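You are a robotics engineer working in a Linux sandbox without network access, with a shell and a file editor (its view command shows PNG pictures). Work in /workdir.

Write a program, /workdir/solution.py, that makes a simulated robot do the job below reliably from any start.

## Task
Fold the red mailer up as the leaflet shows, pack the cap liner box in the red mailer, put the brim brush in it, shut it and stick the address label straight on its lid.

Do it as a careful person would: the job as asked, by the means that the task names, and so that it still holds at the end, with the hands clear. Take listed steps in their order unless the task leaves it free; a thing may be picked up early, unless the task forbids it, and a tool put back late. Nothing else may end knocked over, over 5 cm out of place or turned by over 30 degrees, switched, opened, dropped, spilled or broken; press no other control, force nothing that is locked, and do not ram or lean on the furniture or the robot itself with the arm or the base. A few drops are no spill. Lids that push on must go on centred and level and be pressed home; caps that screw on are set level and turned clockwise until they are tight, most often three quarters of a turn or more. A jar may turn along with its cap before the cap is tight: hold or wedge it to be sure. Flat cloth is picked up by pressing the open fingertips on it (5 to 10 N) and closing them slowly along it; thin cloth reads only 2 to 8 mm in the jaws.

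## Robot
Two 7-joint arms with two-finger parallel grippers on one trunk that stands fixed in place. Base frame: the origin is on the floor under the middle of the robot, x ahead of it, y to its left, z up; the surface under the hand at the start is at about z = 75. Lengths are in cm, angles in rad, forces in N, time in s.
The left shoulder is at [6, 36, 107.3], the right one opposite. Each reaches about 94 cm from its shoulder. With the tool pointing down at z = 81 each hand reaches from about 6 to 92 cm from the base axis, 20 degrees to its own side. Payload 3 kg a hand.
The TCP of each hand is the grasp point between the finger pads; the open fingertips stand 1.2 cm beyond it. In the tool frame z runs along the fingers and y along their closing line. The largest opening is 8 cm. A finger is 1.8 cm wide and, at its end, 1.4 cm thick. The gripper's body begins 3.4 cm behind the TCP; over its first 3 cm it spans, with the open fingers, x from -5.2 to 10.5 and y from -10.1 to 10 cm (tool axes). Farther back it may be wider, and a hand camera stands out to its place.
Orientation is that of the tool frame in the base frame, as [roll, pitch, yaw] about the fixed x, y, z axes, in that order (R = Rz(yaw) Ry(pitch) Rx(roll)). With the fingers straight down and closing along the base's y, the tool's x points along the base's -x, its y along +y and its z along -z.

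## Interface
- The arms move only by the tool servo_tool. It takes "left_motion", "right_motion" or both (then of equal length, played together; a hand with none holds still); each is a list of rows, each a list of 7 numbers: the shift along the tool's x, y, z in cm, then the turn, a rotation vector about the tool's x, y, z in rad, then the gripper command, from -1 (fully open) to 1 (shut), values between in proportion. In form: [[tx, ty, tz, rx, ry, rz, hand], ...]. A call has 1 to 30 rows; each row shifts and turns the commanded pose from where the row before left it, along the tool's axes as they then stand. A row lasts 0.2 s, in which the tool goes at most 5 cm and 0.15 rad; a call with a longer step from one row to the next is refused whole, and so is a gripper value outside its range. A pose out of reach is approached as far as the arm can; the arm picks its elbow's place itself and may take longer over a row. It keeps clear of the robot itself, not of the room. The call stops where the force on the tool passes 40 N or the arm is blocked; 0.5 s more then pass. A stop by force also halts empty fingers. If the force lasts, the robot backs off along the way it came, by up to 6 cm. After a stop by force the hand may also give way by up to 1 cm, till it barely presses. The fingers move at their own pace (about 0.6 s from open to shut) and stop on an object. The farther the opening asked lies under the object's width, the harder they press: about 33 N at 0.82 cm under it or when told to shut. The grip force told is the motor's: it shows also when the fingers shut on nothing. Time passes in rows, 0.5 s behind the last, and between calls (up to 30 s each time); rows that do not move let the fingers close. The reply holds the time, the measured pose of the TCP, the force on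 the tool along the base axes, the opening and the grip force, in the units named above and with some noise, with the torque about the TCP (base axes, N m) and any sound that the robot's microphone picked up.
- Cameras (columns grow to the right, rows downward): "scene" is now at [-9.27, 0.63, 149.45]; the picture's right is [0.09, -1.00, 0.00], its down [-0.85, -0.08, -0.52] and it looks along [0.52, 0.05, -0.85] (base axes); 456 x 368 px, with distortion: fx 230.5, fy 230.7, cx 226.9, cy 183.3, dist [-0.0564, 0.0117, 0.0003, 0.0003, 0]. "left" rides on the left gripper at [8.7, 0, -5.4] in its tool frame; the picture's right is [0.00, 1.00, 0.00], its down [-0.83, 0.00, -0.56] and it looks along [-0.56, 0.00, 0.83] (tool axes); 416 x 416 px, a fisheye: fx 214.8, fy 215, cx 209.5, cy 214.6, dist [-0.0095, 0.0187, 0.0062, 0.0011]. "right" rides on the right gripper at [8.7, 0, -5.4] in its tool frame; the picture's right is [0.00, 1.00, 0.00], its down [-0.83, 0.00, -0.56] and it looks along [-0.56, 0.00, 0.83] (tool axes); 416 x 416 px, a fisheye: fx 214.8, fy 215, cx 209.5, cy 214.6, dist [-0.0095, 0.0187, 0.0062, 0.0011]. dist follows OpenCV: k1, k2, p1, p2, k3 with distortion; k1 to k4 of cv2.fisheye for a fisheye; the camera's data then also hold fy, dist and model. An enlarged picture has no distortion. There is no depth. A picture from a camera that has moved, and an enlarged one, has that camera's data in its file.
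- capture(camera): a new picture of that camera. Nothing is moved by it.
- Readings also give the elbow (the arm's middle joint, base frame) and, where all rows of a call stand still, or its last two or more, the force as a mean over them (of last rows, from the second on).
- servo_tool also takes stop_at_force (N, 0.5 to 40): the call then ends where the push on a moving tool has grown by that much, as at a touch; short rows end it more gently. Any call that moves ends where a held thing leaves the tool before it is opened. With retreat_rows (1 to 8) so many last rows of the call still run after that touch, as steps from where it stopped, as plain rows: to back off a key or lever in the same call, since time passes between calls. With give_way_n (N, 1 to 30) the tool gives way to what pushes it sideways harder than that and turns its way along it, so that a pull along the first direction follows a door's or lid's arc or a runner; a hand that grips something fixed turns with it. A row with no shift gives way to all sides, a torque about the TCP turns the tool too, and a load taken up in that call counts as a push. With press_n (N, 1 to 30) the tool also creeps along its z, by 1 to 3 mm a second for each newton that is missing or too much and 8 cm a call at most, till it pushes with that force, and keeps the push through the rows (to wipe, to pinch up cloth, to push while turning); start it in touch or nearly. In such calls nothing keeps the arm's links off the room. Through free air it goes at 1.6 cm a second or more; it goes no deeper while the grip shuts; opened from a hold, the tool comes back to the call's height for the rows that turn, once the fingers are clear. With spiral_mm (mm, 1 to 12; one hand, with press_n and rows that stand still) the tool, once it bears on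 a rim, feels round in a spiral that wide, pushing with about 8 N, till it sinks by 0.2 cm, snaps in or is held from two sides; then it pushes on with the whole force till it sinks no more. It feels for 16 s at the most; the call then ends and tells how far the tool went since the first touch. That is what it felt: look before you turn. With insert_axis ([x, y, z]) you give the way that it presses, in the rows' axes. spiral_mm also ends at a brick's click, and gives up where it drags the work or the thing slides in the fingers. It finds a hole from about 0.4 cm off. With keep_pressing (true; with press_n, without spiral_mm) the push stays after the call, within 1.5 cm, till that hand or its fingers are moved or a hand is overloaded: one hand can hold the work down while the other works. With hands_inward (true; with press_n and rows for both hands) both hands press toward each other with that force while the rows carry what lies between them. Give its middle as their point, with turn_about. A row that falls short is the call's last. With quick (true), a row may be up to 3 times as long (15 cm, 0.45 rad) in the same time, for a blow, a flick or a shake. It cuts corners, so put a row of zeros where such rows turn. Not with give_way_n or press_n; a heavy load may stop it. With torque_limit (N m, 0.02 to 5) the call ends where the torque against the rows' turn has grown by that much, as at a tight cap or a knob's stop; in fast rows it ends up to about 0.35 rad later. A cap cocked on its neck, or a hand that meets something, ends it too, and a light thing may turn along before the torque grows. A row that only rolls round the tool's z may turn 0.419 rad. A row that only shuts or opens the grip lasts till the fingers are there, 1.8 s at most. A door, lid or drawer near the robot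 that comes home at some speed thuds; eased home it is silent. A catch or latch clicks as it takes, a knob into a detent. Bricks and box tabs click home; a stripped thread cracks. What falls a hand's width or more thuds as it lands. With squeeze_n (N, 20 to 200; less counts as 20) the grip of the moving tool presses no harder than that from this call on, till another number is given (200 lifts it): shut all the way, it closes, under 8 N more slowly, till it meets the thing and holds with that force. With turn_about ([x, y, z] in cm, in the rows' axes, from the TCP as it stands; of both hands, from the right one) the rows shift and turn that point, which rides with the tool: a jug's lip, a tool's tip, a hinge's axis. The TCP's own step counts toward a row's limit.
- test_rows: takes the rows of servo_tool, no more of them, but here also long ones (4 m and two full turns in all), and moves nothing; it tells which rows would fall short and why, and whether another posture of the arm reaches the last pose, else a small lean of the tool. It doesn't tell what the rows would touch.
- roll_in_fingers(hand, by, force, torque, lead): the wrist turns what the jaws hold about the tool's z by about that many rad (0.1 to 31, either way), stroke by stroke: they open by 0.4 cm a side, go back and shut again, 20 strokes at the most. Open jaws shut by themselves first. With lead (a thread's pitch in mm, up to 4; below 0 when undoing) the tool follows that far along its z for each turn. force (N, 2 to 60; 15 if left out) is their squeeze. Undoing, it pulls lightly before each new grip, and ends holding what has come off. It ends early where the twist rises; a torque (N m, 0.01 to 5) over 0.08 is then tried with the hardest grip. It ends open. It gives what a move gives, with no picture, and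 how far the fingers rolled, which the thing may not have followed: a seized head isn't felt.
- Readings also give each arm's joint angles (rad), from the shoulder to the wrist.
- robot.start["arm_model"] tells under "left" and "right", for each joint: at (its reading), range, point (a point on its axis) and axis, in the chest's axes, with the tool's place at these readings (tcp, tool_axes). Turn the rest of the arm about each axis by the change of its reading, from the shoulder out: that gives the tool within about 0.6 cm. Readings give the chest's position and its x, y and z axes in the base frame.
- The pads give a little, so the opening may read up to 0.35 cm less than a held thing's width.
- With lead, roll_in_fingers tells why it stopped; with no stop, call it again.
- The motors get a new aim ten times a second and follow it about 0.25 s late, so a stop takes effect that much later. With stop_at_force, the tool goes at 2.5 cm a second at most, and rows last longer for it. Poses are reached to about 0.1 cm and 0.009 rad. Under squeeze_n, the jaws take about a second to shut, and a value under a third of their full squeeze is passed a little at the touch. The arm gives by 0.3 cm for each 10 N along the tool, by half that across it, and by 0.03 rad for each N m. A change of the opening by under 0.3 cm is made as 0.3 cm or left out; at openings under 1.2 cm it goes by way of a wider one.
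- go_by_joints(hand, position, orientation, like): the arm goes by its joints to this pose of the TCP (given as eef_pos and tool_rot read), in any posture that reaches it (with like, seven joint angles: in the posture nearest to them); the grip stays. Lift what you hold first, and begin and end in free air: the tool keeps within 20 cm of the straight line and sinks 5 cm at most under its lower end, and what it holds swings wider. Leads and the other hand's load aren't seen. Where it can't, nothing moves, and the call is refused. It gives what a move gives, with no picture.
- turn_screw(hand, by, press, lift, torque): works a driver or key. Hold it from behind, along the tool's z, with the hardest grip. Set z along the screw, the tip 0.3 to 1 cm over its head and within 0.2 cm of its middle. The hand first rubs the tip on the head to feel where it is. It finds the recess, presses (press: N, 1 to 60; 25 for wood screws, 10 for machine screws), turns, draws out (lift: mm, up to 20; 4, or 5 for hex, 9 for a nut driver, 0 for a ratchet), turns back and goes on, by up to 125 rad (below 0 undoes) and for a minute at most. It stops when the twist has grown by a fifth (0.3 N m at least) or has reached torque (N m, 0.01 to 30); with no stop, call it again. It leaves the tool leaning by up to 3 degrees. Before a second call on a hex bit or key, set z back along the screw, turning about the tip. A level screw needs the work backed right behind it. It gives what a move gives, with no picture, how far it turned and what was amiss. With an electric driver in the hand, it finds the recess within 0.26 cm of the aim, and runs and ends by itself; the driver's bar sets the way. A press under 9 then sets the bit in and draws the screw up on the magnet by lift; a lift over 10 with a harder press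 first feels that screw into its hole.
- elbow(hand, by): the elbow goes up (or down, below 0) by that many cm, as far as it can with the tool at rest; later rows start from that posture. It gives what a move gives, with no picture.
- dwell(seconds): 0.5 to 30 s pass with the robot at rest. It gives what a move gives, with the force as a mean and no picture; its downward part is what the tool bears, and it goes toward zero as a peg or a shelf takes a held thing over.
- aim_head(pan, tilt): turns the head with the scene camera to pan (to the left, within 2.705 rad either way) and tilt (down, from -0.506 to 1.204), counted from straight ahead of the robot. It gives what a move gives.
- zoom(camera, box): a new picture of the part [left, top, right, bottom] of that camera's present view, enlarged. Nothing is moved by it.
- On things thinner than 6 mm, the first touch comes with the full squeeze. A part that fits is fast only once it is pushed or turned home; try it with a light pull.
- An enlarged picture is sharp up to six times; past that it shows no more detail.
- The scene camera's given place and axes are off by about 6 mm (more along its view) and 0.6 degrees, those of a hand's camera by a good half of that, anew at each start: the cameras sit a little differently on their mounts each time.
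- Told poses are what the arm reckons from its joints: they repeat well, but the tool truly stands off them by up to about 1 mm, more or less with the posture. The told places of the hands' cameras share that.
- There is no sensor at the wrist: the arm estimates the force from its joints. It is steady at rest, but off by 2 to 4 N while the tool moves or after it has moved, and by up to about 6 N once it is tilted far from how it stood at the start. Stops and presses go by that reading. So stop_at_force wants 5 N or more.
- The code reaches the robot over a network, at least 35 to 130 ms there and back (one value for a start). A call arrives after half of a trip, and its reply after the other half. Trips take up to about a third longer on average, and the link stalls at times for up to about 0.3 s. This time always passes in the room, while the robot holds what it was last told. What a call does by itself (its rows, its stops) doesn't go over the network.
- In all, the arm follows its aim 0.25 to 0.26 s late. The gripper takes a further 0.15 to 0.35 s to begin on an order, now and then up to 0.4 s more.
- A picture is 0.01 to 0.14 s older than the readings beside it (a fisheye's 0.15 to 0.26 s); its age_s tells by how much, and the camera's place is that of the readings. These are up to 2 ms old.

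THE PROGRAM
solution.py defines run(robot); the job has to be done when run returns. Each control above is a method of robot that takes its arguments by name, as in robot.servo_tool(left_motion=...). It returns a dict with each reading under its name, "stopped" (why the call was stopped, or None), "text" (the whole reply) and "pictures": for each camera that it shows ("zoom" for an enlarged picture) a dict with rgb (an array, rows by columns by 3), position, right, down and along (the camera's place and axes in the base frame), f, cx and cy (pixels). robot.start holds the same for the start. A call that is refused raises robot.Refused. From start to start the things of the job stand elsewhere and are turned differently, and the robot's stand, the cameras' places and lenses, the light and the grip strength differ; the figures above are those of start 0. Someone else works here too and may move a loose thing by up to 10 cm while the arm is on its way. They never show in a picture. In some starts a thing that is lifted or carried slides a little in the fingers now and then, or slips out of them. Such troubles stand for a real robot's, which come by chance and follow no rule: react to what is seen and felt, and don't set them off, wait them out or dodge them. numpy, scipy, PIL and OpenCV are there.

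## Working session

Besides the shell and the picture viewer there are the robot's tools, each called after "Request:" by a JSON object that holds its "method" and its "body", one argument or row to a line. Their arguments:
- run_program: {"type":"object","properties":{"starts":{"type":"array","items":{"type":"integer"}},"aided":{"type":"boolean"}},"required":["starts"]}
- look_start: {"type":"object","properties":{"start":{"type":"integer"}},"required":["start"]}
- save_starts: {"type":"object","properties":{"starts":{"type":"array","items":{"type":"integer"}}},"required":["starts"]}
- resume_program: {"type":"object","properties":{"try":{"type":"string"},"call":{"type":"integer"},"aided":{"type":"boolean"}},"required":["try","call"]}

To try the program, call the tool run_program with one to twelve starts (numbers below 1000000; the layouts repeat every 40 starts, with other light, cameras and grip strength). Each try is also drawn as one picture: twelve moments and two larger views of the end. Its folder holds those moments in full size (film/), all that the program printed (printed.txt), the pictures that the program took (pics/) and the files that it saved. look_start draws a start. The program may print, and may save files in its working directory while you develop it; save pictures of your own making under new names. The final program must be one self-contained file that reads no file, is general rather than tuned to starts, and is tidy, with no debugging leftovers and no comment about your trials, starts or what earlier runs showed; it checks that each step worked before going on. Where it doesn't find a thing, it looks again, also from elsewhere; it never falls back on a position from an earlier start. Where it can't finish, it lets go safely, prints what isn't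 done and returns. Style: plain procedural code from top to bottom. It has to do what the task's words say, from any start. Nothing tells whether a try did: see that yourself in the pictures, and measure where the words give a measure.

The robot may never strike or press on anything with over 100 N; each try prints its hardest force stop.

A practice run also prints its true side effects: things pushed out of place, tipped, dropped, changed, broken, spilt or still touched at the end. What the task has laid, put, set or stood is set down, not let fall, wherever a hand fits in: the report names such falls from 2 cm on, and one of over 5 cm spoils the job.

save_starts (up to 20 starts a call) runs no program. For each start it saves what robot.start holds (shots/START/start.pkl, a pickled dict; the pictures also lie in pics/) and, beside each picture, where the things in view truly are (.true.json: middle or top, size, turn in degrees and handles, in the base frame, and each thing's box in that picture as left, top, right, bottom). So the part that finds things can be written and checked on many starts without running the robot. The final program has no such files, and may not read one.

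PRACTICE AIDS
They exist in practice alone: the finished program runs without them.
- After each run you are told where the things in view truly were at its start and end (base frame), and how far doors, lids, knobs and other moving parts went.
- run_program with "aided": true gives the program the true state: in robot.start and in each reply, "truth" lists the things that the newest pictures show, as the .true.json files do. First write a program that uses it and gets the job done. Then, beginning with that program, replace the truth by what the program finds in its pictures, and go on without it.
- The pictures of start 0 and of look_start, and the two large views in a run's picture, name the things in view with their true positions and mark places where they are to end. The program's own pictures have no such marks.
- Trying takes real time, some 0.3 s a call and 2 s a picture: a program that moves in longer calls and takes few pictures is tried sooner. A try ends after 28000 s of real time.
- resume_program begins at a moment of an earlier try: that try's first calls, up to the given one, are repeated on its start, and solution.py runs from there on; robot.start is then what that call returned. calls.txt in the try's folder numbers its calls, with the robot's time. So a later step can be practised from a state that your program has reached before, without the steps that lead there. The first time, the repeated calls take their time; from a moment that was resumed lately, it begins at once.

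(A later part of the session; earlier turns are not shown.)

```bash
cd /workdir; ls; cat src/mk; wc -l src/*.py; cat src/a_core.py
```

```text
__pycache__
callat
dev
last
lastn
lat
ll
lq
m.png
m1.png
pics
runs
shots
shots.jpg
show
sm
solution.py
src
start0
tape
#!/bin/bash
cd /workdir/src; cat a_core.py b_see.py b_find.py c_fold.py d_pack.py z_dev.py "$@" > ../solution.py; python -m py_compile ../solution.py
  245 src/a_core.py
  186 src/b_find.py
  394 src/b_see.py
  591 src/c_fold.py
  300 src/d_pack.py
  105 src/dry.py
   70 src/y_truth.py
  137 src/z_dev.py
 2028 total
"""Fold the red mailer, pack the liner box and the brush, shut it and label it.

Lengths are in cm and angles in degrees unless they go to the robot. The mailer's
frame lies on the table under the middle of its base: x to the right as seen from
its front wall, y toward its lid, z up.
"""
import re
from contextlib import suppress

import cv2
import numpy as np
from scipy.spatial.transform import Rotation

TABLE = 75.0
HANDS = ("left", "right")
SIGN = {"left": -1, "right": 1}
OTHER = {"left": "right", "right": "left"}
SHOULDER = {"left": np.array([6.0, 36.0]), "right": np.array([6.0, -36.0])}
DOWN = (0, 0, -1)

S = {}  # the robot, the state of its hands and what is known about the scene


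class Setback(Exception):
    """A step went wrong, and may be tried again from a fresh look."""


class Unfinished(Exception):
    """The job cannot be carried on."""


def check(condition, trouble):
    if not condition:
        raise Setback(trouble)


# ---------------------------------------------------------------- geometry

def sind(a):
    return np.sin(np.radians(a))


def cosd(a):
    return np.cos(np.radians(a))


def unit(v):
    return np.asarray(v, float) / np.linalg.norm(v)


def spin(axis, angle):
    return Rotation.from_rotvec(unit(axis) * np.radians(angle)).as_matrix()


def pose(place, axes=np.eye(3)):
    T = np.eye(4)
    T[:3, :3], T[:3, 3] = axes, place
    return T


def level(x, y, yaw, z=TABLE):
    return pose([x, y, z], spin([0, 0, 1], yaw))


def yaw_of(T):
    return np.degrees(np.arctan2(T[1, 0], T[0, 0]))


def apply(T, points):
    return np.asarray(points, float) @ T[:3, :3].T + T[:3, 3]


def between(A, B, share):
    twist = Rotation.from_matrix(A[:3, :3].T @ B[:3, :3]).as_rotvec()
    return pose(A[:3, 3] + share * (B[:3, 3] - A[:3, 3]),
                A[:3, :3] @ Rotation.from_rotvec(share * twist).as_matrix())


def gap(A, B):
    """Distance (cm) and turn (rad) between two poses."""
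    return (np.linalg.norm(A[:3, 3] - B[:3, 3]),
            Rotation.from_matrix(A[:3, :3].T @ B[:3, :3]).magnitude())


def tool(tips, along, closing, frame=None):
    """Tool pose from the fingertips' place, the fingers' direction and their closing line.

    All are given in the mailer's frame unless another is named. The hand's camera
    comes to lie on the side of closing x along.
    """
    z = unit(along)
    x = unit(np.cross(closing, z))
    T = pose(np.asarray(tips, float) - 1.2 * z, np.column_stack([x, np.cross(z, x), z]))
    return (S["mailer"] if frame is None else frame) @ T


def raised(T, height):
    return pose([0, 0, height]) @ T


def shifted(T, offset):
    """T moved along the mailer's axes."""
    return pose(S["mailer"][:3, :3] @ offset) @ T


def drawn_back(T, length):
    return T @ pose([0, 0, -length])


def leaned(T, angle):
    """T turned about the fingertips so that the wrist goes toward the camera's side."""
    return T @ pose([0, 0, 1.2], spin([0, 1, 0], -angle)) @ pose([0, 0, -1.2])


# ---------------------------------------------------------------- moving the hands

def read(reply):
    for hand in HANDS:
        axes = Rotation.from_euler("xyz", reply[hand + "_tool_rot"]).as_matrix()
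        S["at"][hand] = pose(reply[hand + "_eef_pos"], axes)
        S["force"][hand] = np.array(reply[hand + "_wrist_force"], float)
        S["width"][hand] = reply[hand + "_width"]
        S["elbow"][hand] = np.array(reply[hand + "_elbow"], float)
    S["clicks"] += "click" in reply["text"]
    S["last"] = reply  #dev


def aim(hand):
    return S["aim"][hand]


def wait(seconds):
    """Rests, and draws the aim of each unloaded hand toward where that hand has settled."""
    read(S["robot"].dwell(seconds=seconds))
    for hand in HANDS:
        if np.linalg.norm(S["force"][hand]) < 4:
            S["aim"][hand] = between(aim(hand), S["at"][hand], 0.3)


def check_load():
    check(S["width"][S["load"]["hand"]] > 1, f"the {S['load']['name']} has slipped out")


def into_rows(ways, step, turn):
    """Cuts the hands' ways into equally many (pose, opening) rows."""
    last = {hand: (aim(hand), S["opening"][hand]) for hand in ways}
    rows = {hand: [] for hand in ways}
    for i in range(max(map(len, ways.values()))):
        goal = {}
        for hand, way in ways.items():
            point = way[min(i, len(way) - 1)]
            goal[hand] = point if isinstance(point, tuple) else (point, last[hand][1])
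        size = max(max(np.divide(gap(last[hand][0], goal[hand][0]), (step, turn))) for hand in ways)
        count = max(1, int(np.ceil(size - 1e-6)))
        for hand in ways:
            (A, a), (B, b) = last[hand], goal[hand]
            rows[hand] += [(between(A, B, k / count), a + (b - a) * k / count) for k in range(1, count + 1)]
        last = goal
    return rows


def move(ways, step=4.0, turn=0.145, retries=1, **options):
    """Takes each hand named along its list of poses or (pose, opening) pairs.

    step and turn are the most it does in one row. After a stop it goes on as
    often as retries allows.
    """
    while True:
        rows = into_rows(ways, step, turn)
        motions = {}
        for hand in rows:
            motions[hand + "_motion"] = []
            for T, opening in rows[hand][:30]:
                D = np.linalg.inv(aim(hand)) @ T
                grip = np.clip(1 - opening / 4, -1, 1)
                row = [*D[:3, 3], *Rotation.from_matrix(D[:3, :3]).as_rotvec(), grip]
                motions[hand + "_motion"].append([float(v) for v in row])
                S["aim"][hand], S["opening"][hand] = T, opening
        reply = S["robot"].servo_tool(**motions, **options)
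        read(reply)
        heard(reply)  #dev
        missed = False
        for hand in HANDS:
            short = any(key.startswith(hand + " hand") for key in reply)
            if reply["stopped"] or short:
                missed |= short and max(np.divide(gap(S["at"][hand], aim(hand)), (1.5, 0.1))) > 1
                S["aim"][hand] = S["at"][hand]
        done = 30
        if reply["stopped"]:
            retries -= 1
            row = re.search(r"row (\d+)", reply["stopped"])
            done = int(row.group(1)) - 1 if row else 0
            if S["load"] and S["load"]["name"] != "label":
                wait(1)
                check_load()
        check(retries >= 0 and not missed, reply["stopped"] or "a hand could not go its way")
        ways = {hand: rows[hand][done:] for hand in rows}
        if not any(ways.values()):
            return


def go(hand, *way, **options):
    move({hand: list(way)}, **options)


def jaws(hand, opening, rows=1, **options):
    go(hand, *[(aim(hand), opening)] * rows, **options)


def travel(hand, T, opening, lift=3.0, **options):
    """Up, over and down to T; a long turn goes with the camera toward the robot."""
    A = aim(hand)
    height = max(A[2, 3], T[2, 3]) + lift
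    way = [raised(A, height - A[2, 3]), raised(T, height - T[2, 3]), T]
    if gap(A, T)[1] > 1.9:
        way.insert(1, tool([*(A[:2, 3] + T[:2, 3]) / 2, height - 1.2], DOWN, [0, 1, 0], np.eye(4)))
    go(hand, *[(P, opening) for P in way], step=4.5, **options)


def lift_off(hand, height):
    go(hand, *[raised(aim(hand), z) for z in (0.4, 0.9, 1.8, height)], step=3)


def let_go(hand, opening=3.0):
    jaws(hand, opening)
    go(hand, drawn_back(aim(hand), 5), step=3)


def within_reach(hand, T):
    """T moved toward or away from the shoulder till the arm gets there with ease."""
    out = T[:2, 3] - SHOULDER[hand]
    distance = np.linalg.norm(out)
    return pose([*(out * (np.clip(distance, 40, 75) / distance - 1)), 0]) @ T


def parked(hand, y=-5, z=21):
    """Beside the mailer and above it, with the camera looking in at it."""
    s = SIGN[hand]
    T = tool([19 * s, y, z], DOWN, [0, -s, 0], level(*S["mailer"][:2, 3], np.clip(yaw_of(S["mailer"]), -125, -55)))
    return pose([max(45 - T[0, 3], 0), 0, 0]) @ T


def park(*hands):
    move({hand: [raised(aim(hand), 4), (parked(hand), 8)] for hand in hands})
```

```bash
cd /workdir; cat src/b_see.py
```

```text
# ---------------------------------------------------------------- cameras

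def project(view, points):
    """The pixels at which a view shows points of the base frame."""
    local = (points - view["frame"][:3, 3]) @ view["frame"][:3, :3]
    if view["fisheye"] is None:
        scale = 1 / np.maximum(local[..., 2], 1)
    else:
        radial = np.hypot(local[..., 0], local[..., 1]) + 1e-9
        angle = np.minimum(np.arctan2(radial, local[..., 2]), 1.6)
        scale = angle * np.polyval([*view["fisheye"][::-1], 1], angle ** 2) / radial
    return local[..., :2] * scale[..., None] * view["focal"] + view["centre"]


def sample(image, pixels, outside=0):
    flat = pixels.reshape(-1, 2).astype(np.float32)
    padded = np.resize(flat, (len(flat) // 1000 + 1, 1000, 2))
    values = cv2.remap(image, padded, None, cv2.INTER_LINEAR, borderValue=(outside,) * 3)
    return values.reshape(-1, *image.shape[2:])[:len(flat)].reshape(pixels.shape[:-1] + image.shape[2:])


def robot_balls(hand, own_camera):
    """Centres and radii of balls that cover an arm, or just the fingers for its own camera."""
    half = S["width"][hand] / 2
    balls = [(0, s * (half + y), z, r) for s in (-1, 1) for y, z, r in
             ((0.7, 0.6, 1.2), (0.8, -0.6, 1.3), (1.4, -1.6, 1.5), (1.6, -3, 1.6))]
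    if not own_camera:
        balls += [(0, y, z, 3.2) for y in np.linspace(-8, 8, 7) for z in (-5.8, -9)]
        balls += [(9.4, 0, -6.5, 3.4), (5, 0, -8, 3), (-3.5, 0, -7, 3), (0, 0, -14, 6.5), (0, 0, -19.5, 8)]
    balls = np.array(balls)
    centres, radii = apply(S["at"][hand], balls[:, :3]), balls[:, 3]
    if not own_camera:
        wrist, elbow = apply(S["at"][hand], [0, 0, -25]), S["elbow"][hand]
        links = [np.linspace(wrist, elbow, 10), np.linspace(elbow, [*SHOULDER[hand], 107], 7)]
        centres, radii = np.vstack([centres, *links]), np.r_[radii, [9.5] * 17]
    return centres, radii


def prepare(camera, picture):
    """A view: a picture with its corrected camera, its red parts and the parts that the robot hides."""
    frame = pose(picture["position"], np.column_stack([picture[k] for k in ("right", "down", "along")]))
    rgb = cv2.GaussianBlur(picture["rgb"].astype(np.float32), (0, 0), 0.7)
    view = dict(camera=camera, frame=frame @ S["correction"][camera], rgb=rgb, fisheye=picture.get("dist") if camera in HANDS else None,
                focal=np.array([picture["f"], picture.get("fy", picture["f"])]), centre=np.array([picture["cx"], picture["cy"]]))
    r, g, b = cv2.split(cv2.GaussianBlur(rgb, (0, 0), 0.7))
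    view["red"] = np.float32(r > 0.92 * (g + b) + 3)
    view["redness"] = rgb[..., 0] - 1.25 * rgb[..., 1]
    blind = np.zeros(rgb.shape[:2], np.float32)
    if camera in HANDS:
        rows, columns = np.indices(blind.shape)
        blind[(np.hypot(columns - picture["cx"], rows - picture["cy"]) > 1.08 * picture["f"])
              | (rows > picture["cy"] + 0.6 * picture["f"])] = 1
    for hand in HANDS:
        centres, radii = robot_balls(hand, hand == camera)
        local = apply(np.linalg.inv(view["frame"]), centres)
        reach = local[:, 2] if camera == "scene" else np.linalg.norm(local, axis=1)
        for pixel, radius, distance in zip(project(view, centres)[local[:, 2] > 2], radii[local[:, 2] > 2], reach[local[:, 2] > 2]):
            cv2.circle(blind, tuple(map(int, pixel)), int(1.05 * picture["f"] * radius / distance), 1, -1)
    view["blind"] = blind
    return view


# ---------------------------------------------------------------- the mailer's shape

def oblong(x0, x1, y0, y1):
    return [(x0, y0), (x1, y0), (x1, y1), (x0, y1)]


def blank_panels():
    """name: (parent, a point on its hinge, the hinge's direction, outline), all in the flat blank."""
    tuck = [(6.8, 20.46), (6.8, 24.3), (6.2, 25.6), (4.8, 26.1)]
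    panels = {
        "base": (None, (0, 0), (1, 0), oblong(-8.32, 8.32, -4.9, 4.9)),
        "front": ("base", (0, -4.9), (-1, 0), oblong(-8.15, 8.15, -11, -4.9)),
        "back": ("base", (0, 4.9), (1, 0), oblong(-8.15, 8.15, 4.9, 11)),
        "lid": ("back", (0, 11), (1, 0), oblong(-7.35, 7.35, 11, 20.46)),
        "tuck": ("lid", (0, 20.46), (1, 0), tuck + [(-x, y) for x, y in tuck[::-1]]),
    }
    ear = [(8, 5.25), (12.2, 5.25), (12.55, 5.6), (12.55, 9.3), (10.1, 10.75), (8, 10.85)]
    wing = [(7.2, 11.3), (8.6, 11.75), (10.1, 12.8), (11.4, 14), (12.5, 15.4), (12.5, 18.1), (7.2, 19.9)]
    for side, s in SIGN.items():
        for name, parent, outline in (
                ("front ear", "front", [(x, -y) for x, y in ear]), ("back ear", "back", ear), ("wing", "lid", wing),
                ("outer", "base", oblong(8.32, 14.43, -5.07, 5.07)), ("top", side + " outer", oblong(14.43, 15.1, -4.65, 4.65)),
                ("inner", side + " top", [(15.1, -4.62), (21.1, -4.35), (21.1, 4.35), (15.1, 4.62)])):
            panels[f"{side} {name}"] = (parent, (s * outline[0][0], 0), (0, -s), [(s * x, y) for x, y in outline])
    return panels


def rim(outline):
    """Points along an outline, anticlockwise, and its direction at each of them."""
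    corners = np.array(outline, float)
    if cv2.contourArea(np.float32(corners), True) < 0:
        corners = corners[::-1]
    points, directions = [], []
    for a, b in zip(corners, np.roll(corners, -1, 0)):
        count = int(np.linalg.norm(b - a) / 0.6) + 1
        points += [(*(a + (b - a) * k / count), 0) for k in range(count)]
        directions += [(*unit(b - a), 0)] * count
    return np.array(points), np.array(directions)


PANELS = blank_panels()
HINGES = list(PANELS)[1:]
RIMS = {name: rim(panel[3]) for name, panel in PANELS.items()}
CARD = 0.3


def tipping(angle):
    """Turns the base up about the hinge of the back wall."""
    return pose([0, 4.9, CARD / 2], spin([1, 0, 0], -angle)) @ pose([0, -4.9, -CARD / 2])


def panel_frames(mailer, fold):
    """For each panel, the pose that takes it from the flat blank to where it is."""
    frames = {"base": mailer @ tipping(fold["back"]) if S["tipped"] else mailer}
    for name in HINGES:
        parent, point, axis, _ = PANELS[name]
        turn, point = cv2.Rodrigues(np.radians(fold[name]) * np.array([*axis, 0.0]))[0], np.array([*point, CARD / 2])
        frames[name] = frames[parent] @ pose(point - turn @ point, turn)
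    return frames


def faces(view, frames):
    """For each panel, the rim of the face that a view sees, and which face that is (1: the inner one)."""
    for name, T in frames.items():
        side = 1 if (view["frame"][:3, 3] - T[:3, 3]) @ T[:3, 2] > CARD / 2 else -1
        yield name, apply(T, RIMS[name][0] + [0, 0, CARD * (side > 0)]), side


def silhouette(view, rims):
    drawn = np.zeros(view["red"].shape, np.uint8)
    pixels = np.int32(16 * project(view, np.vstack(rims)).clip(-2000, 2000))
    for polygon in np.split(pixels, np.cumsum([len(points) for points in rims])[:-1]):
        cv2.fillPoly(drawn, [polygon], 1, shift=4)
    return drawn


# ---------------------------------------------------------------- fitting the shape to the pictures

def unpack(state):
    """The mailer's pose and folds from a vector of x, y, yaw and the hinges' angles."""
    return level(*state[:3]), dict(zip(HINGES, state[3:]))


def mismatch(views, state):
    """The area (cm2, as a mean over the views) where the drawn mailer and the red in the pictures differ."""
    frames, area = panel_frames(*unpack(state)), 0
    for view in views:
        drawn = silhouette(view, [points for _, points, _ in faces(view, frames)])
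        area += (view["stake"] + np.vdot(drawn, view["cost"])) / len(views)
    return area


def search_pose(views, state, reach, turn):
    """The pose within reach (cm) and turn (degrees) at which the mailer covers the red best."""
    inside = []
    for name, T in panel_frames(np.eye(4), unpack(state)[1]).items():
        corners = RIMS[name][0][::max(len(RIMS[name][0]) // 5, 1)]
        inside += [] if name.endswith("top") else list(apply(T, 0.8 * corners + 0.2 * corners.mean(0)))
    steps = np.arange(-reach, reach + 0.1, 1.5)
    places = np.array([(state[0] + x, state[1] + y, TABLE) for x in steps for y in steps])
    reds = [np.where(view["blind"] > 0, np.float32(0.6), view["red"]) for view in views]
    trials = []
    for yaw in state[2] + np.arange(-turn, turn + 1, 8):
        points = places[:, None] + np.array(inside) @ spin([0, 0, 1], yaw).T
        score = sum(sample(red, project(view, points), 0.6).mean(1) for view, red in zip(views, reds))
        trials += [np.r_[places[k, :2], yaw, state[3:]] for k in np.argsort(-score)[:4]]
    return min(trials, key=lambda trial: mismatch(views, trial))


def misfit(views, state, expected):
    return mismatch(views, state) + 0.04 * np.abs(state - expected)[3:].sum()


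def descend(views, state, expected):
    """Changes the pose and the folds one by one for as long as that makes the drawing more like the pictures."""
    sizes = np.array([1.2, 1.2, 5] + [6 if name in ("back", "lid") else 0 if name.endswith("top") else 16 for name in HINGES])
    least = misfit(views, state, expected)
    for scale in (1, 1, 0.5, 0.5, 0.25):
        for k in np.flatnonzero(sizes):
            for step in (scale * sizes[k], -scale * sizes[k]):
                moved = False
                while (lower := misfit(views, trial := state + step * np.eye(len(state))[k], expected)) < least - 0.05:
                    state, least, moved = trial, lower, True
                if moved:
                    break
    return state


def search_folds(views, state, expected):
    """Tries the folds over their whole range, group by group."""
    groups = [(("back", "lid", "tuck"), [(back, lid, tuck) for back in (0, 20, 40, 60, 75, 90)
                                         for lid in (range(-60, 91, 15) if back > 70 else [0]) for tuck in (0, 55, 88)]),
              (("front",), [(angle,) for angle in range(0, 91, 15)])]
    for side in HANDS:
        groups += [([f"{side} {part}" for part in ("outer", "top", "inner")],
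                    [(outer, bend, bend) for outer in range(0, 91, 15) for bend in range(0, 91, 15)])]
        groups += [([f"{side} {part}"], [(angle,) for angle in range(-15, 91, 15)]) for part in ("front ear", "back ear", "wing")]
    for names, choices in groups * 2:
        trials = np.tile(state, (len(choices) + 1, 1))
        trials[1:, [3 + HINGES.index(name) for name in names]] = choices
        state = min(trials, key=lambda trial: misfit(views, trial, expected))
    return state


def outline_points(view, frames, reach):
    """Points on the drawn mailer's outline, their panels, and the way out of the outline in the picture."""
    seen = list(faces(view, frames))
    drawn = silhouette(view, [points for _, points, _ in seen]).astype(np.float32)
    points = np.vstack([points for _, points, _ in seen])
    along = np.vstack([side * RIMS[name][1] @ frames[name][:3, :3].T for name, _, side in seen])
    points = points + 0.2 * np.vstack([RIMS[name][1] @ frames[name][:3, :3].T for name, _, _ in seen])
    owners = np.repeat(np.arange(len(seen)), [len(rim_points) for _, rim_points, _ in seen])
    pixels = project(view, points)
    tangent = project(view, points + 0.05 * along) - pixels
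    length = np.linalg.norm(tangent, axis=1)
    out = tangent[:, ::-1] * [-1, 1] / (length[:, None] + 1e-9)
    keep = (length > 0.05) & (sample(drawn, pixels - 2.5 * out) > 0.9)
    for offset in (1.8, 3.5):
        keep &= sample(drawn, pixels + offset * out) < 0.1
    for offset in (-reach, 0, reach):
        keep &= sample(view["blind"], pixels + offset * out, 1) < 0.5
    return points[keep], owners[keep], pixels[keep], out[keep]


def edge_offsets(view, pixels, out, reach):
    """How far out from each pixel the red ends (NaN where it does not)."""
    offsets = np.arange(-reach - 2, reach + 2.1, 0.5)
    line = pixels[:, None] + offsets[:, None] * out[:, None]
    aside = out[:, None, ::-1] * [-1, 1]
    redness = sum(sample(view["redness"], line + k * aside) for k in (-1, 0, 1)) / 3
    red = sample(view["red"], line)
    fall = redness[:, 3:-5] - redness[:, 5:-3]
    worth = fall * (red[:, :-8] > 0.5) * (red[:, 8:] < 0.5) / (1 + (offsets[4:-4] / reach) ** 2)
    rows, best = np.arange(len(pixels)), worth.argmax(1).clip(1, fall.shape[1] - 2)
    before, peak, after = (fall[rows, best + k] for k in (-1, 0, 1))
    nudge = (0.25 * (after - before) / np.maximum(2 * peak - before - after, 1e-3)).clip(-0.5, 0.5)
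    return np.where(worth[rows, best] > 3, offsets[4:-4][best] + nudge, np.nan)


def carried_by():
    """Row: a panel. Column: a hinge. By how much that hinge turns that panel."""
    moved = np.zeros((len(PANELS), len(HINGES)))
    for row, name in enumerate(PANELS):
        while name != "base":
            moved[row, HINGES.index(name)], name = 1, PANELS[name][0]
    moved[:, HINGES.index("back")] -= S["tipped"]
    return moved


def fit_edges(views, state, expected, calibrate=False):
    """Fits the mailer's outline to the edges of the red. With calibrate, the cameras' mounts are fitted too.

    Returns the state and the share of the outline that was found where it is drawn.
    """
    cameras, count, moved = list(S["correction"]), len(state), carried_by()
    hinge_spread = [1.0 if calibrate else 4 if name.endswith("top") else 10 for name in HINGES]
    mount_spread = [(0.6 if camera == "scene" else 0.35) if calibrate else 0.04 for camera in cameras for _ in range(6)]
    spread = np.r_[3, 3, 10, hinge_spread, mount_spread, [0.4] * len(views)]
    values = np.r_[state, np.zeros(len(spread) - count)]
    prior = np.r_[state[:3], expected[3:], values[count:]]
    for reach in (12, 12, 8, 8, 5, 3, 3, 3) if calibrate else (7, 5, 4, 3, 3):
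        frames = panel_frames(*unpack(values[:count]))
        pivots = np.array([apply(frames[name], [*PANELS[name][1], CARD / 2]) for name in HINGES])
        axes = np.array([frames[name][:3, :2] @ PANELS[name][2] for name in HINGES])
        mounts = [pose(m[:3], cv2.Rodrigues(np.radians(m[3:]))[0]) for m in values[count:count + 18].reshape(3, 6)]
        slopes, misses = [], []
        for k, view in enumerate(views):
            c = cameras.index(view["camera"])
            view = dict(view, frame=view["frame"] @ mounts[c])
            points, owners, pixels, out = outline_points(view, frames, reach)
            pull = np.stack([((project(view, points + 0.01 * axis) - pixels) * out).sum(1) / 0.01 for axis in np.eye(3)], 1)
            slope = np.zeros((len(points), len(values)))
            slope[:, :2], slope[:, 2] = pull[:, :2], np.radians(np.cross(points - frames["base"][:3, 3], pull)[:, 2])
            slope[:, 3:count] = np.radians((np.cross(points[:, None] - pivots, pull[:, None]) * axes).sum(2)) * moved[owners]
            lever = np.radians(np.cross(points - view["frame"][:3, 3], pull))
            slope[:, count + 6 * c:count + 6 * c + 6] = -np.hstack([pull @ view["frame"][:3, :3], lever @ view["frame"][:3, :3]])
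            slope[:, count + 18 + k] = 1
            noise = np.hypot(0.6, 0.1 * np.linalg.norm(pull, axis=1))
            slopes.append(slope / noise[:, None])
            misses.append((edge_offsets(view, pixels, out, reach) - values[count + 18 + k]) / noise)
        slope, miss = np.vstack(slopes), np.concatenate(misses)
        weight = np.nan_to_num(0.3 / (1 + (miss / (reach / 3)) ** 2))
        normal = (slope.T * weight) @ slope + np.diag(spread ** -2.0)
        values += np.linalg.solve(normal, slope.T @ (weight * np.nan_to_num(miss)) + (prior - values) / spread ** 2)
    if calibrate:
        for camera, mount in zip(cameras, mounts):
            S["correction"][camera] = S["correction"][camera] @ mount
    S["fit"] = values[count:], len(miss)  #dev
    return values[:count], (np.abs(miss) < 2).sum() / max(len(miss), 120)


def weigh_pixels(views, state):
    """Notes in each view what a pixel that is wrongly drawn or left out counts for."""
    middle = apply(level(*state[:3]), [0, 3, 4])
    for view in views:
        area = (max(np.linalg.norm(view["frame"][:3, 3] - middle), 12) / view["focal"][0]) ** 2 * (1 - view["blind"])
        view["stake"] = (area * view["red"]).sum()
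        view["cost"] = (area * np.where(view["red"] > 0, -1, 0.7)).astype(np.float32)


def best_fit(views, starts, expected):
    fits = [fit_edges(views, start, expected) for start in starts]
    return min(fits, key=lambda fit: misfit(views, fit[0], expected) - 30 * fit[1])


# ---------------------------------------------------------------- looking at the mailer

def hand_view(hand):
    return prepare(hand, S["robot"].capture(camera=hand)["pictures"][hand])


def scene_view(middle, radius):
    """An enlarged view from the head of what lies within radius of middle."""
    whole = S["scene"]
    size = np.array(whole["red"].shape[::-1])
    half = min(whole["focal"][0] * radius / np.linalg.norm(whole["frame"][:3, 3] - middle), size.min() / 2)
    centre = project(whole, np.asarray(middle, float)).clip(half, size - half)
    box = [int(v) for v in (*(centre - half), *(centre + half))]
    return prepare("scene", S["robot"].zoom(camera="scene", box=box)["pictures"]["zoom"])


def mailer_views():
    wait(0.5)
    return [*map(hand_view, HANDS), scene_view(apply(S["mailer"], [0, 5, 3]), 28)]


def believed():
    return np.r_[S["mailer"][:2, 3], yaw_of(S["mailer"]), [min(S["fold"][name], 93) for name in HINGES]]


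def look():
    """Finds the mailer and its folds anew, near where they are thought to be. Returns the views."""
    views, expected = mailer_views(), believed()
    weigh_pixels(views, expected)
    state, share = best_fit(views, [expected, descend(views, expected, expected)], expected)
    if share < 0.78:
        found = search_pose(views, expected, 13.5, 32)
        state, share = best_fit(views, [state, descend(views, found, expected)], expected)
    seen(views, state, share)  #dev
    check(share > 0.65, "the mailer is not seen as it was expected")
    S["mailer"], S["fold"] = unpack(state)
    return views


def folded(ranges):
    return all(low < S["fold"][name] < high for name, (low, high) in ranges.items())


def moved_from(before, now, distance, turn):
    return gap(before, now)[0] > distance or gap(before, now)[1] > np.radians(turn)


def look_before_touching():
    before = S["mailer"]
    look()
    check(not moved_from(before, S["mailer"], 1.0, 5), "the mailer has been moved")


def view_from_around(number):
    """Takes both hands to one of three pairs of viewpoints about the mailer, and looks."""
    ahead, aside, height, yaw = ((-10, 17, 30, 0), (-3, 20, 22, 45), (0, 22, 26, 90))[number]
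    middle = apply(S["mailer"], [0, 3, 0])
    height = max(height, 33 * (S["fold"]["back"] > 20))
    move({hand: [(within_reach(hand, tool(middle + [ahead, -SIGN[hand] * aside, height], DOWN,
                                          spin([0, 0, 1], SIGN[hand] * yaw) @ [0, 1, 0], np.eye(4))), 8)] for hand in HANDS})
    return mailer_views()


def search_mailer(views):
    """The best fit of the mailer in any pose and state, and the share of its outline that was found."""
    expected = believed()
    weigh_pixels(views, expected)
    starts = [expected, search_pose(views, expected, 13.5, 32), search_pose(views, expected, 24, 180)]
    starts = [descend(views, search_folds(views, descend(views, start, expected), expected), expected) for start in starts]
    state = min(starts, key=lambda start: misfit(views, start, expected))
    return fit_edges(views, state, state)


def find_mailer():
    """Searches for the mailer from one pair of viewpoints after another. It may have tipped onto its lid."""
    for number in (2, 1, 0):
        views = view_from_around(number)
        for tipped in (False, True):
            S["tipped"] = tipped
            state, share = search_mailer(views)
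            seen(views, state, share)  #dev
            if share > 0.75:
                S["mailer"], S["fold"] = unpack(state)
                return
    raise Unfinished("the mailer cannot be made out")
```

```bash
cd /workdir; cat src/b_find.py
```

```text
# ---------------------------------------------------------------- the other things

WHITE, BLUE, DARK, WOOD, BARS = (95, 95, 90), (20, 32, 70), (26, 21, 19), (74, 54, 32), (66, 66, 66)
BOARD, TABLETOP, RED, FEEDER = (74, 67, 54), (68, 66, 72), (50, 18, 16), (31, 33, 36)
HUES = np.float32([[0.58, 0.58, 0.58], [1.8, 0, -1.8], [-0.8, 1.6, -0.8]]).T  # brightness, and colour with more weight


def block(length, width, top, bottom, colour, x=0.0, y=0.0):
    """A block as layers (x0, x1, y0, y1, depth under the thing's top, colour), the lowest first."""
    depths = np.linspace(bottom, top, int(np.ceil((bottom - top) / 0.3)) + 1)
    return [(x - length / 2, x + length / 2, y - width / 2, y + width / 2, depth, colour) for depth in depths]


# The ways in which each thing can lie, the usual one first: its size and its layers.
LIES = {
    "liner": [((10.5, 4.5, 1.7), block(10.5, 4.5, 0, 1.7, BLUE) + block(8.3, 4.5, 0, 0, WHITE, x=1.1)),
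              ((10.5, 4.5, 1.7), block(10.5, 4.5, 0, 1.7, BLUE))],
    "brush": [((9, 3.2, 1.8), block(8.8, 3.1, 1.0, 1.8, WOOD) + block(7.8, 2.3, 0, 1.0, DARK)),
              ((9, 3.2, 1.8), block(7.8, 2.3, 0.8, 1.8, DARK) + block(8.8, 3.1, 0, 0.8, WOOD)),
              ((9, 1.8, 3.2), block(7.8, 1.0, 0.4, 2.8, DARK, y=0.4) + block(8.8, 0.8, 0, 3.2, WOOD, y=-0.5))],
}
LABEL = ((6, 8.5, 0), block(6, 8.5, 0, 0, WHITE) + block(4.2, 1.9, 0, 0, BARS, y=-2.45))
LABEL_ON_FEEDER = (LABEL[0], block(12, 11.8, 0.5, 7.5, FEEDER, y=4) + block(10, 0.8, 0.1, 0.1, BARS, y=-1.5) + LABEL[1])


def painted(layers, ground, spots, slope):
    """The colours seen at spots in the plane of a thing's top, by rays that run on by slope for each cm down."""
    colours = np.tile(np.float32(ground), (len(spots), 1))
    for x0, x1, y0, y1, depth, colour in layers:
        x, y = (spots + depth * slope).T
        colours[(x0 < x) & (x < x1) & (y0 < y) & (y < y1)] = colour
    return colours


def likeness(views, lie, ground, places, yaw, pitch):
    """How like the thing (from -1 to 1) the pictures are if its top is at each of the places."""
    (length, width, _), layers = lie
    xs, ys = (np.arange(pitch / 2, size / 2 + max(0.4 * width, 1.3), pitch) for size in (length, width))
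    spots = np.array([(x, y) for x in np.r_[-xs, xs] for y in np.r_[-ys, ys]])
    axes = spin([0, 0, 1], yaw)[:, :2]
    points = places[:, None] + spots @ axes.T
    total, weight = 0, 0
    for view in views:
        ray = places.mean(0) - view["frame"][:3, 3]
        pixels = project(view, points)
        clear = 1 - sample(view["blind"], pixels, 1)[..., None]
        parts = []
        for colours in (sample(view["rgb"], pixels), painted(layers, ground, spots, ray @ axes / abs(ray[2]))):
            shades = np.sqrt(colours)
            mean = ((clear * shades).sum(1, keepdims=True) + 1e-3) / (clear.sum(1, keepdims=True) + 1e-3)
            parts.append(clear * (shades / mean - 1) @ HUES)
        both, seen, meant = (np.einsum("ijk,ijk->i", parts[a], parts[b]) for a, b in ((0, 1), (0, 0), (1, 1)))
        share = clear.mean((1, 2)) ** 3
        total, weight = total + share * 2 * both / (seen + meant + 1e-6), weight + share
    return total / np.maximum(weight, 0.5)


def match(views, lie, ground, near, reach, turn):
    """The best pose of a thing's top in the plane of the pose near, within reach and turn of it, and its likeness."""
    views = [dict(view, frame=np.linalg.inv(near) @ view["frame"]) for view in views]
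    guesses, coarse = [(0, np.zeros(3), 0)], max(lie[0][1] / 6, 0.8)
    for step, twist, pitch, kept in ((coarse, 10, coarse, 8), (0.4, 4, 0.6, 1), (0.12, 1.5, 0.25, 1), (0.04, 0.5, 0.2, 1)):
        steps, turns = (size * np.arange(-(span // size), span // size + 1) for span, size in ((reach, step), (turn, twist)))
        trials = []
        for _, place, yaw in guesses:
            places = place + np.array([(x, y, 0) for x in steps for y in steps])
            for angle in yaw + turns:
                scores = likeness(views, lie, ground, places, angle, pitch)
                trials.append((scores.max(), places[scores.argmax()], angle))
        guesses, reach, turn = sorted(trials, key=lambda trial: -trial[0])[:kept], 1.1 * step, 0.9 * twist
    score, place, yaw = guesses[0]
    return near @ pose(place, spin([0, 0, 1], yaw)), score


def on_board(T):
    return (np.abs(apply(np.linalg.inv(S["feeder"] @ pose([0, -5.5, 0])), T[:3, 3])[:2]) < (7.5, 16.5)).all()


def find(name, view, reach, turn=180):
    """Finds the liner box or the brush near where it was, however it lies, on the board or on the table."""
    near, best = S[name], (0, None, None)
    view = dict(view, blind=np.maximum(view["blind"], view["red"]))
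    for board in (on_board(near), not on_board(near)):
        for size, layers in LIES[name]:
            if best[0] < 0.78:
                guess = level(*near[:2, 3], yaw_of(near), TABLE + 0.8 * board + size[2])
                T, score = match([view], (size, layers), BOARD if board else TABLETOP, guess, reach, turn)
                say("   match", name, board, size, round(score, 2), on_board(T))  #dev
                if score > best[0] and on_board(T) == board:
                    best = (score, T, size)
    found(name, *best[:2])  #dev
    if best[0] > 0.63:
        S[name], S["size"][name] = best[1:]
    return best[0] > 0.63


def still_there(name, view):
    """Whether a view shows the thing where it was, as far as that matters for a grip across its width."""
    fits = [match([view], lie, BOARD if on_board(S[name]) else TABLETOP, S[name], 2.5, 20) for lie in LIES[name] if lie[0] == S["size"][name]]
    T, score = max(fits, key=lambda fit: fit[1])
    found(name, score, T)  #dev
    change = np.linalg.inv(S[name]) @ T
    return score > 0.45 and abs(change[0, 3]) < 2.2 and abs(change[1, 3]) < 0.8 and abs(yaw_of(change)) < 8


def find_label(views, reach, turn=180):
    """Finds the label on its feeder, and by it the board that the feeder stands on."""
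    T, score = match(views, LABEL_ON_FEEDER, BOARD, raised(S["feeder"], 0.18), reach, turn)
    found("label", score, T)  #dev
    if score > 0.63:
        S["feeder"] = raised(T, -0.18)
    return score > 0.63


def aside(hand):
    """A place from which a hand leaves the mailer and the board to the other one."""
    if hand == "left":
        return within_reach(hand, tool(S["mailer"][:3, 3] + [-4, 31, 26], DOWN, [1, 0, 0], np.eye(4)))
    return tool([S["edge"] + 4, S["board"] - 42, TABLE + 28], DOWN, [-1, 0, 0], np.eye(4))


def overlook(hand, place, height):
    """Looks straight down on a place with a hand's camera."""
    go(OTHER[hand], (aside(OTHER[hand]), 8))
    T = tool([place[0], place[1] + 5 * SIGN[hand], TABLE + height], DOWN, [-SIGN[hand], 0, 0], np.eye(4))
    travel(hand, within_reach(hand, T), 8, 0)
    wait(0.5)
    return hand_view(hand)


def seek(name):
    """Looks for a thing where it was last, then from places around it. Returns the view that shows it."""
    last = S["feeder" if name == "label" else name][:3, 3]
    hand = "left" if last[1] > S["mailer"][1, 3] + 4 else "right"
    for offset, height, reach in (((0, 0, 0), 24, 12), ((-10, 0, 0), 32, 20), ((8, -SIGN[hand] * 10, 0), 32, 20)):
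        view = overlook(hand, last + offset, height)
        if find_label([view, scene_view(last, 20)], reach) if name == "label" else find(name, view, reach):
            return view
    raise Unfinished(f"the {name} cannot be found")


def table_edge(views):
    """The x at which most views show a long straight edge across the table's plane."""
    xs = np.arange(25, 60, 0.1)
    points = np.stack(np.meshgrid(xs, S["mailer"][1, 3] + np.arange(-40, 30.0), TABLE, indexing="ij"), -1)[:, :, 0]
    strength = np.zeros(len(xs) - 6)
    for view in views:
        pixels = project(view, points)
        shades = np.sqrt(sample(view["rgb"], pixels))
        shades[sample(np.maximum(view["blind"], view["red"]), pixels, 1) > 0] = np.nan
        rise = np.ma.masked_invalid(shades[6:] - shades[:-6])
        strength += np.sqrt(np.linalg.norm(np.ma.median(rise, 1).filled(0), axis=1)) * np.minimum(rise[..., 0].count(1) / 40, 1)
    return xs[3 + cv2.GaussianBlur(strength, (0, 0), 1.5).argmax()]


def survey():
    """Finds the flat blank and fits the cameras' mounts on it, then the table's edge and the other things."""
    start = S["robot"].start["pictures"]
    S.update(mailer=level(58, 15, 0), fold=dict.fromkeys(HINGES, 0.0), size={})
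    S["scene"] = prepare("scene", start["scene"])
    views = [S["scene"], *(prepare(hand, start[hand]) for hand in HANDS)]
    for _ in range(3):
        weigh_pixels(views, believed())
        S["mailer"] = unpack(search_pose(views, believed(), 27, 180))[0]
        S["correction"] = dict.fromkeys(S["correction"], np.eye(4))
        views = view_from_around(0) + view_from_around(1)[:2] + view_from_around(2)[:2]
        state, share = fit_edges(views, believed(), believed(), calibrate=True)
        seen(views, state, share)  #dev
        if share > 0.88:
            break
        views = mailer_views()
    else:
        raise Unfinished("the flat mailer cannot be found")
    S["mailer"] = unpack(state)[0]
    S["edge"] = table_edge([dict(view, frame=view["frame"] @ S["correction"][view["camera"]]) for view in views])

    S["feeder"] = level(S["edge"] + 21, S["mailer"][1, 3] - 38, 0, TABLE + 8.3)
    seek("label")
    corners = apply(S["feeder"], [(x, y, 0) for x in (-7.5, 7.5) for y in (-22, 11)])
    left = corners[np.argsort(-corners[:, 1])[:2]]
    S["board"] = np.interp([S["edge"] + 1, S["edge"] + 19], *left[np.argsort(left[:, 0])].T[:2]).max()
    for name, ahead in (("liner", 11), ("brush", 18.4)):
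        S[name], S["size"][name] = S["feeder"] @ pose([0, -ahead, -5.8]), LIES[name][0][0]
    say("edge", round(S["edge"], 2), "board", round(S["board"], 1))  #dev
```

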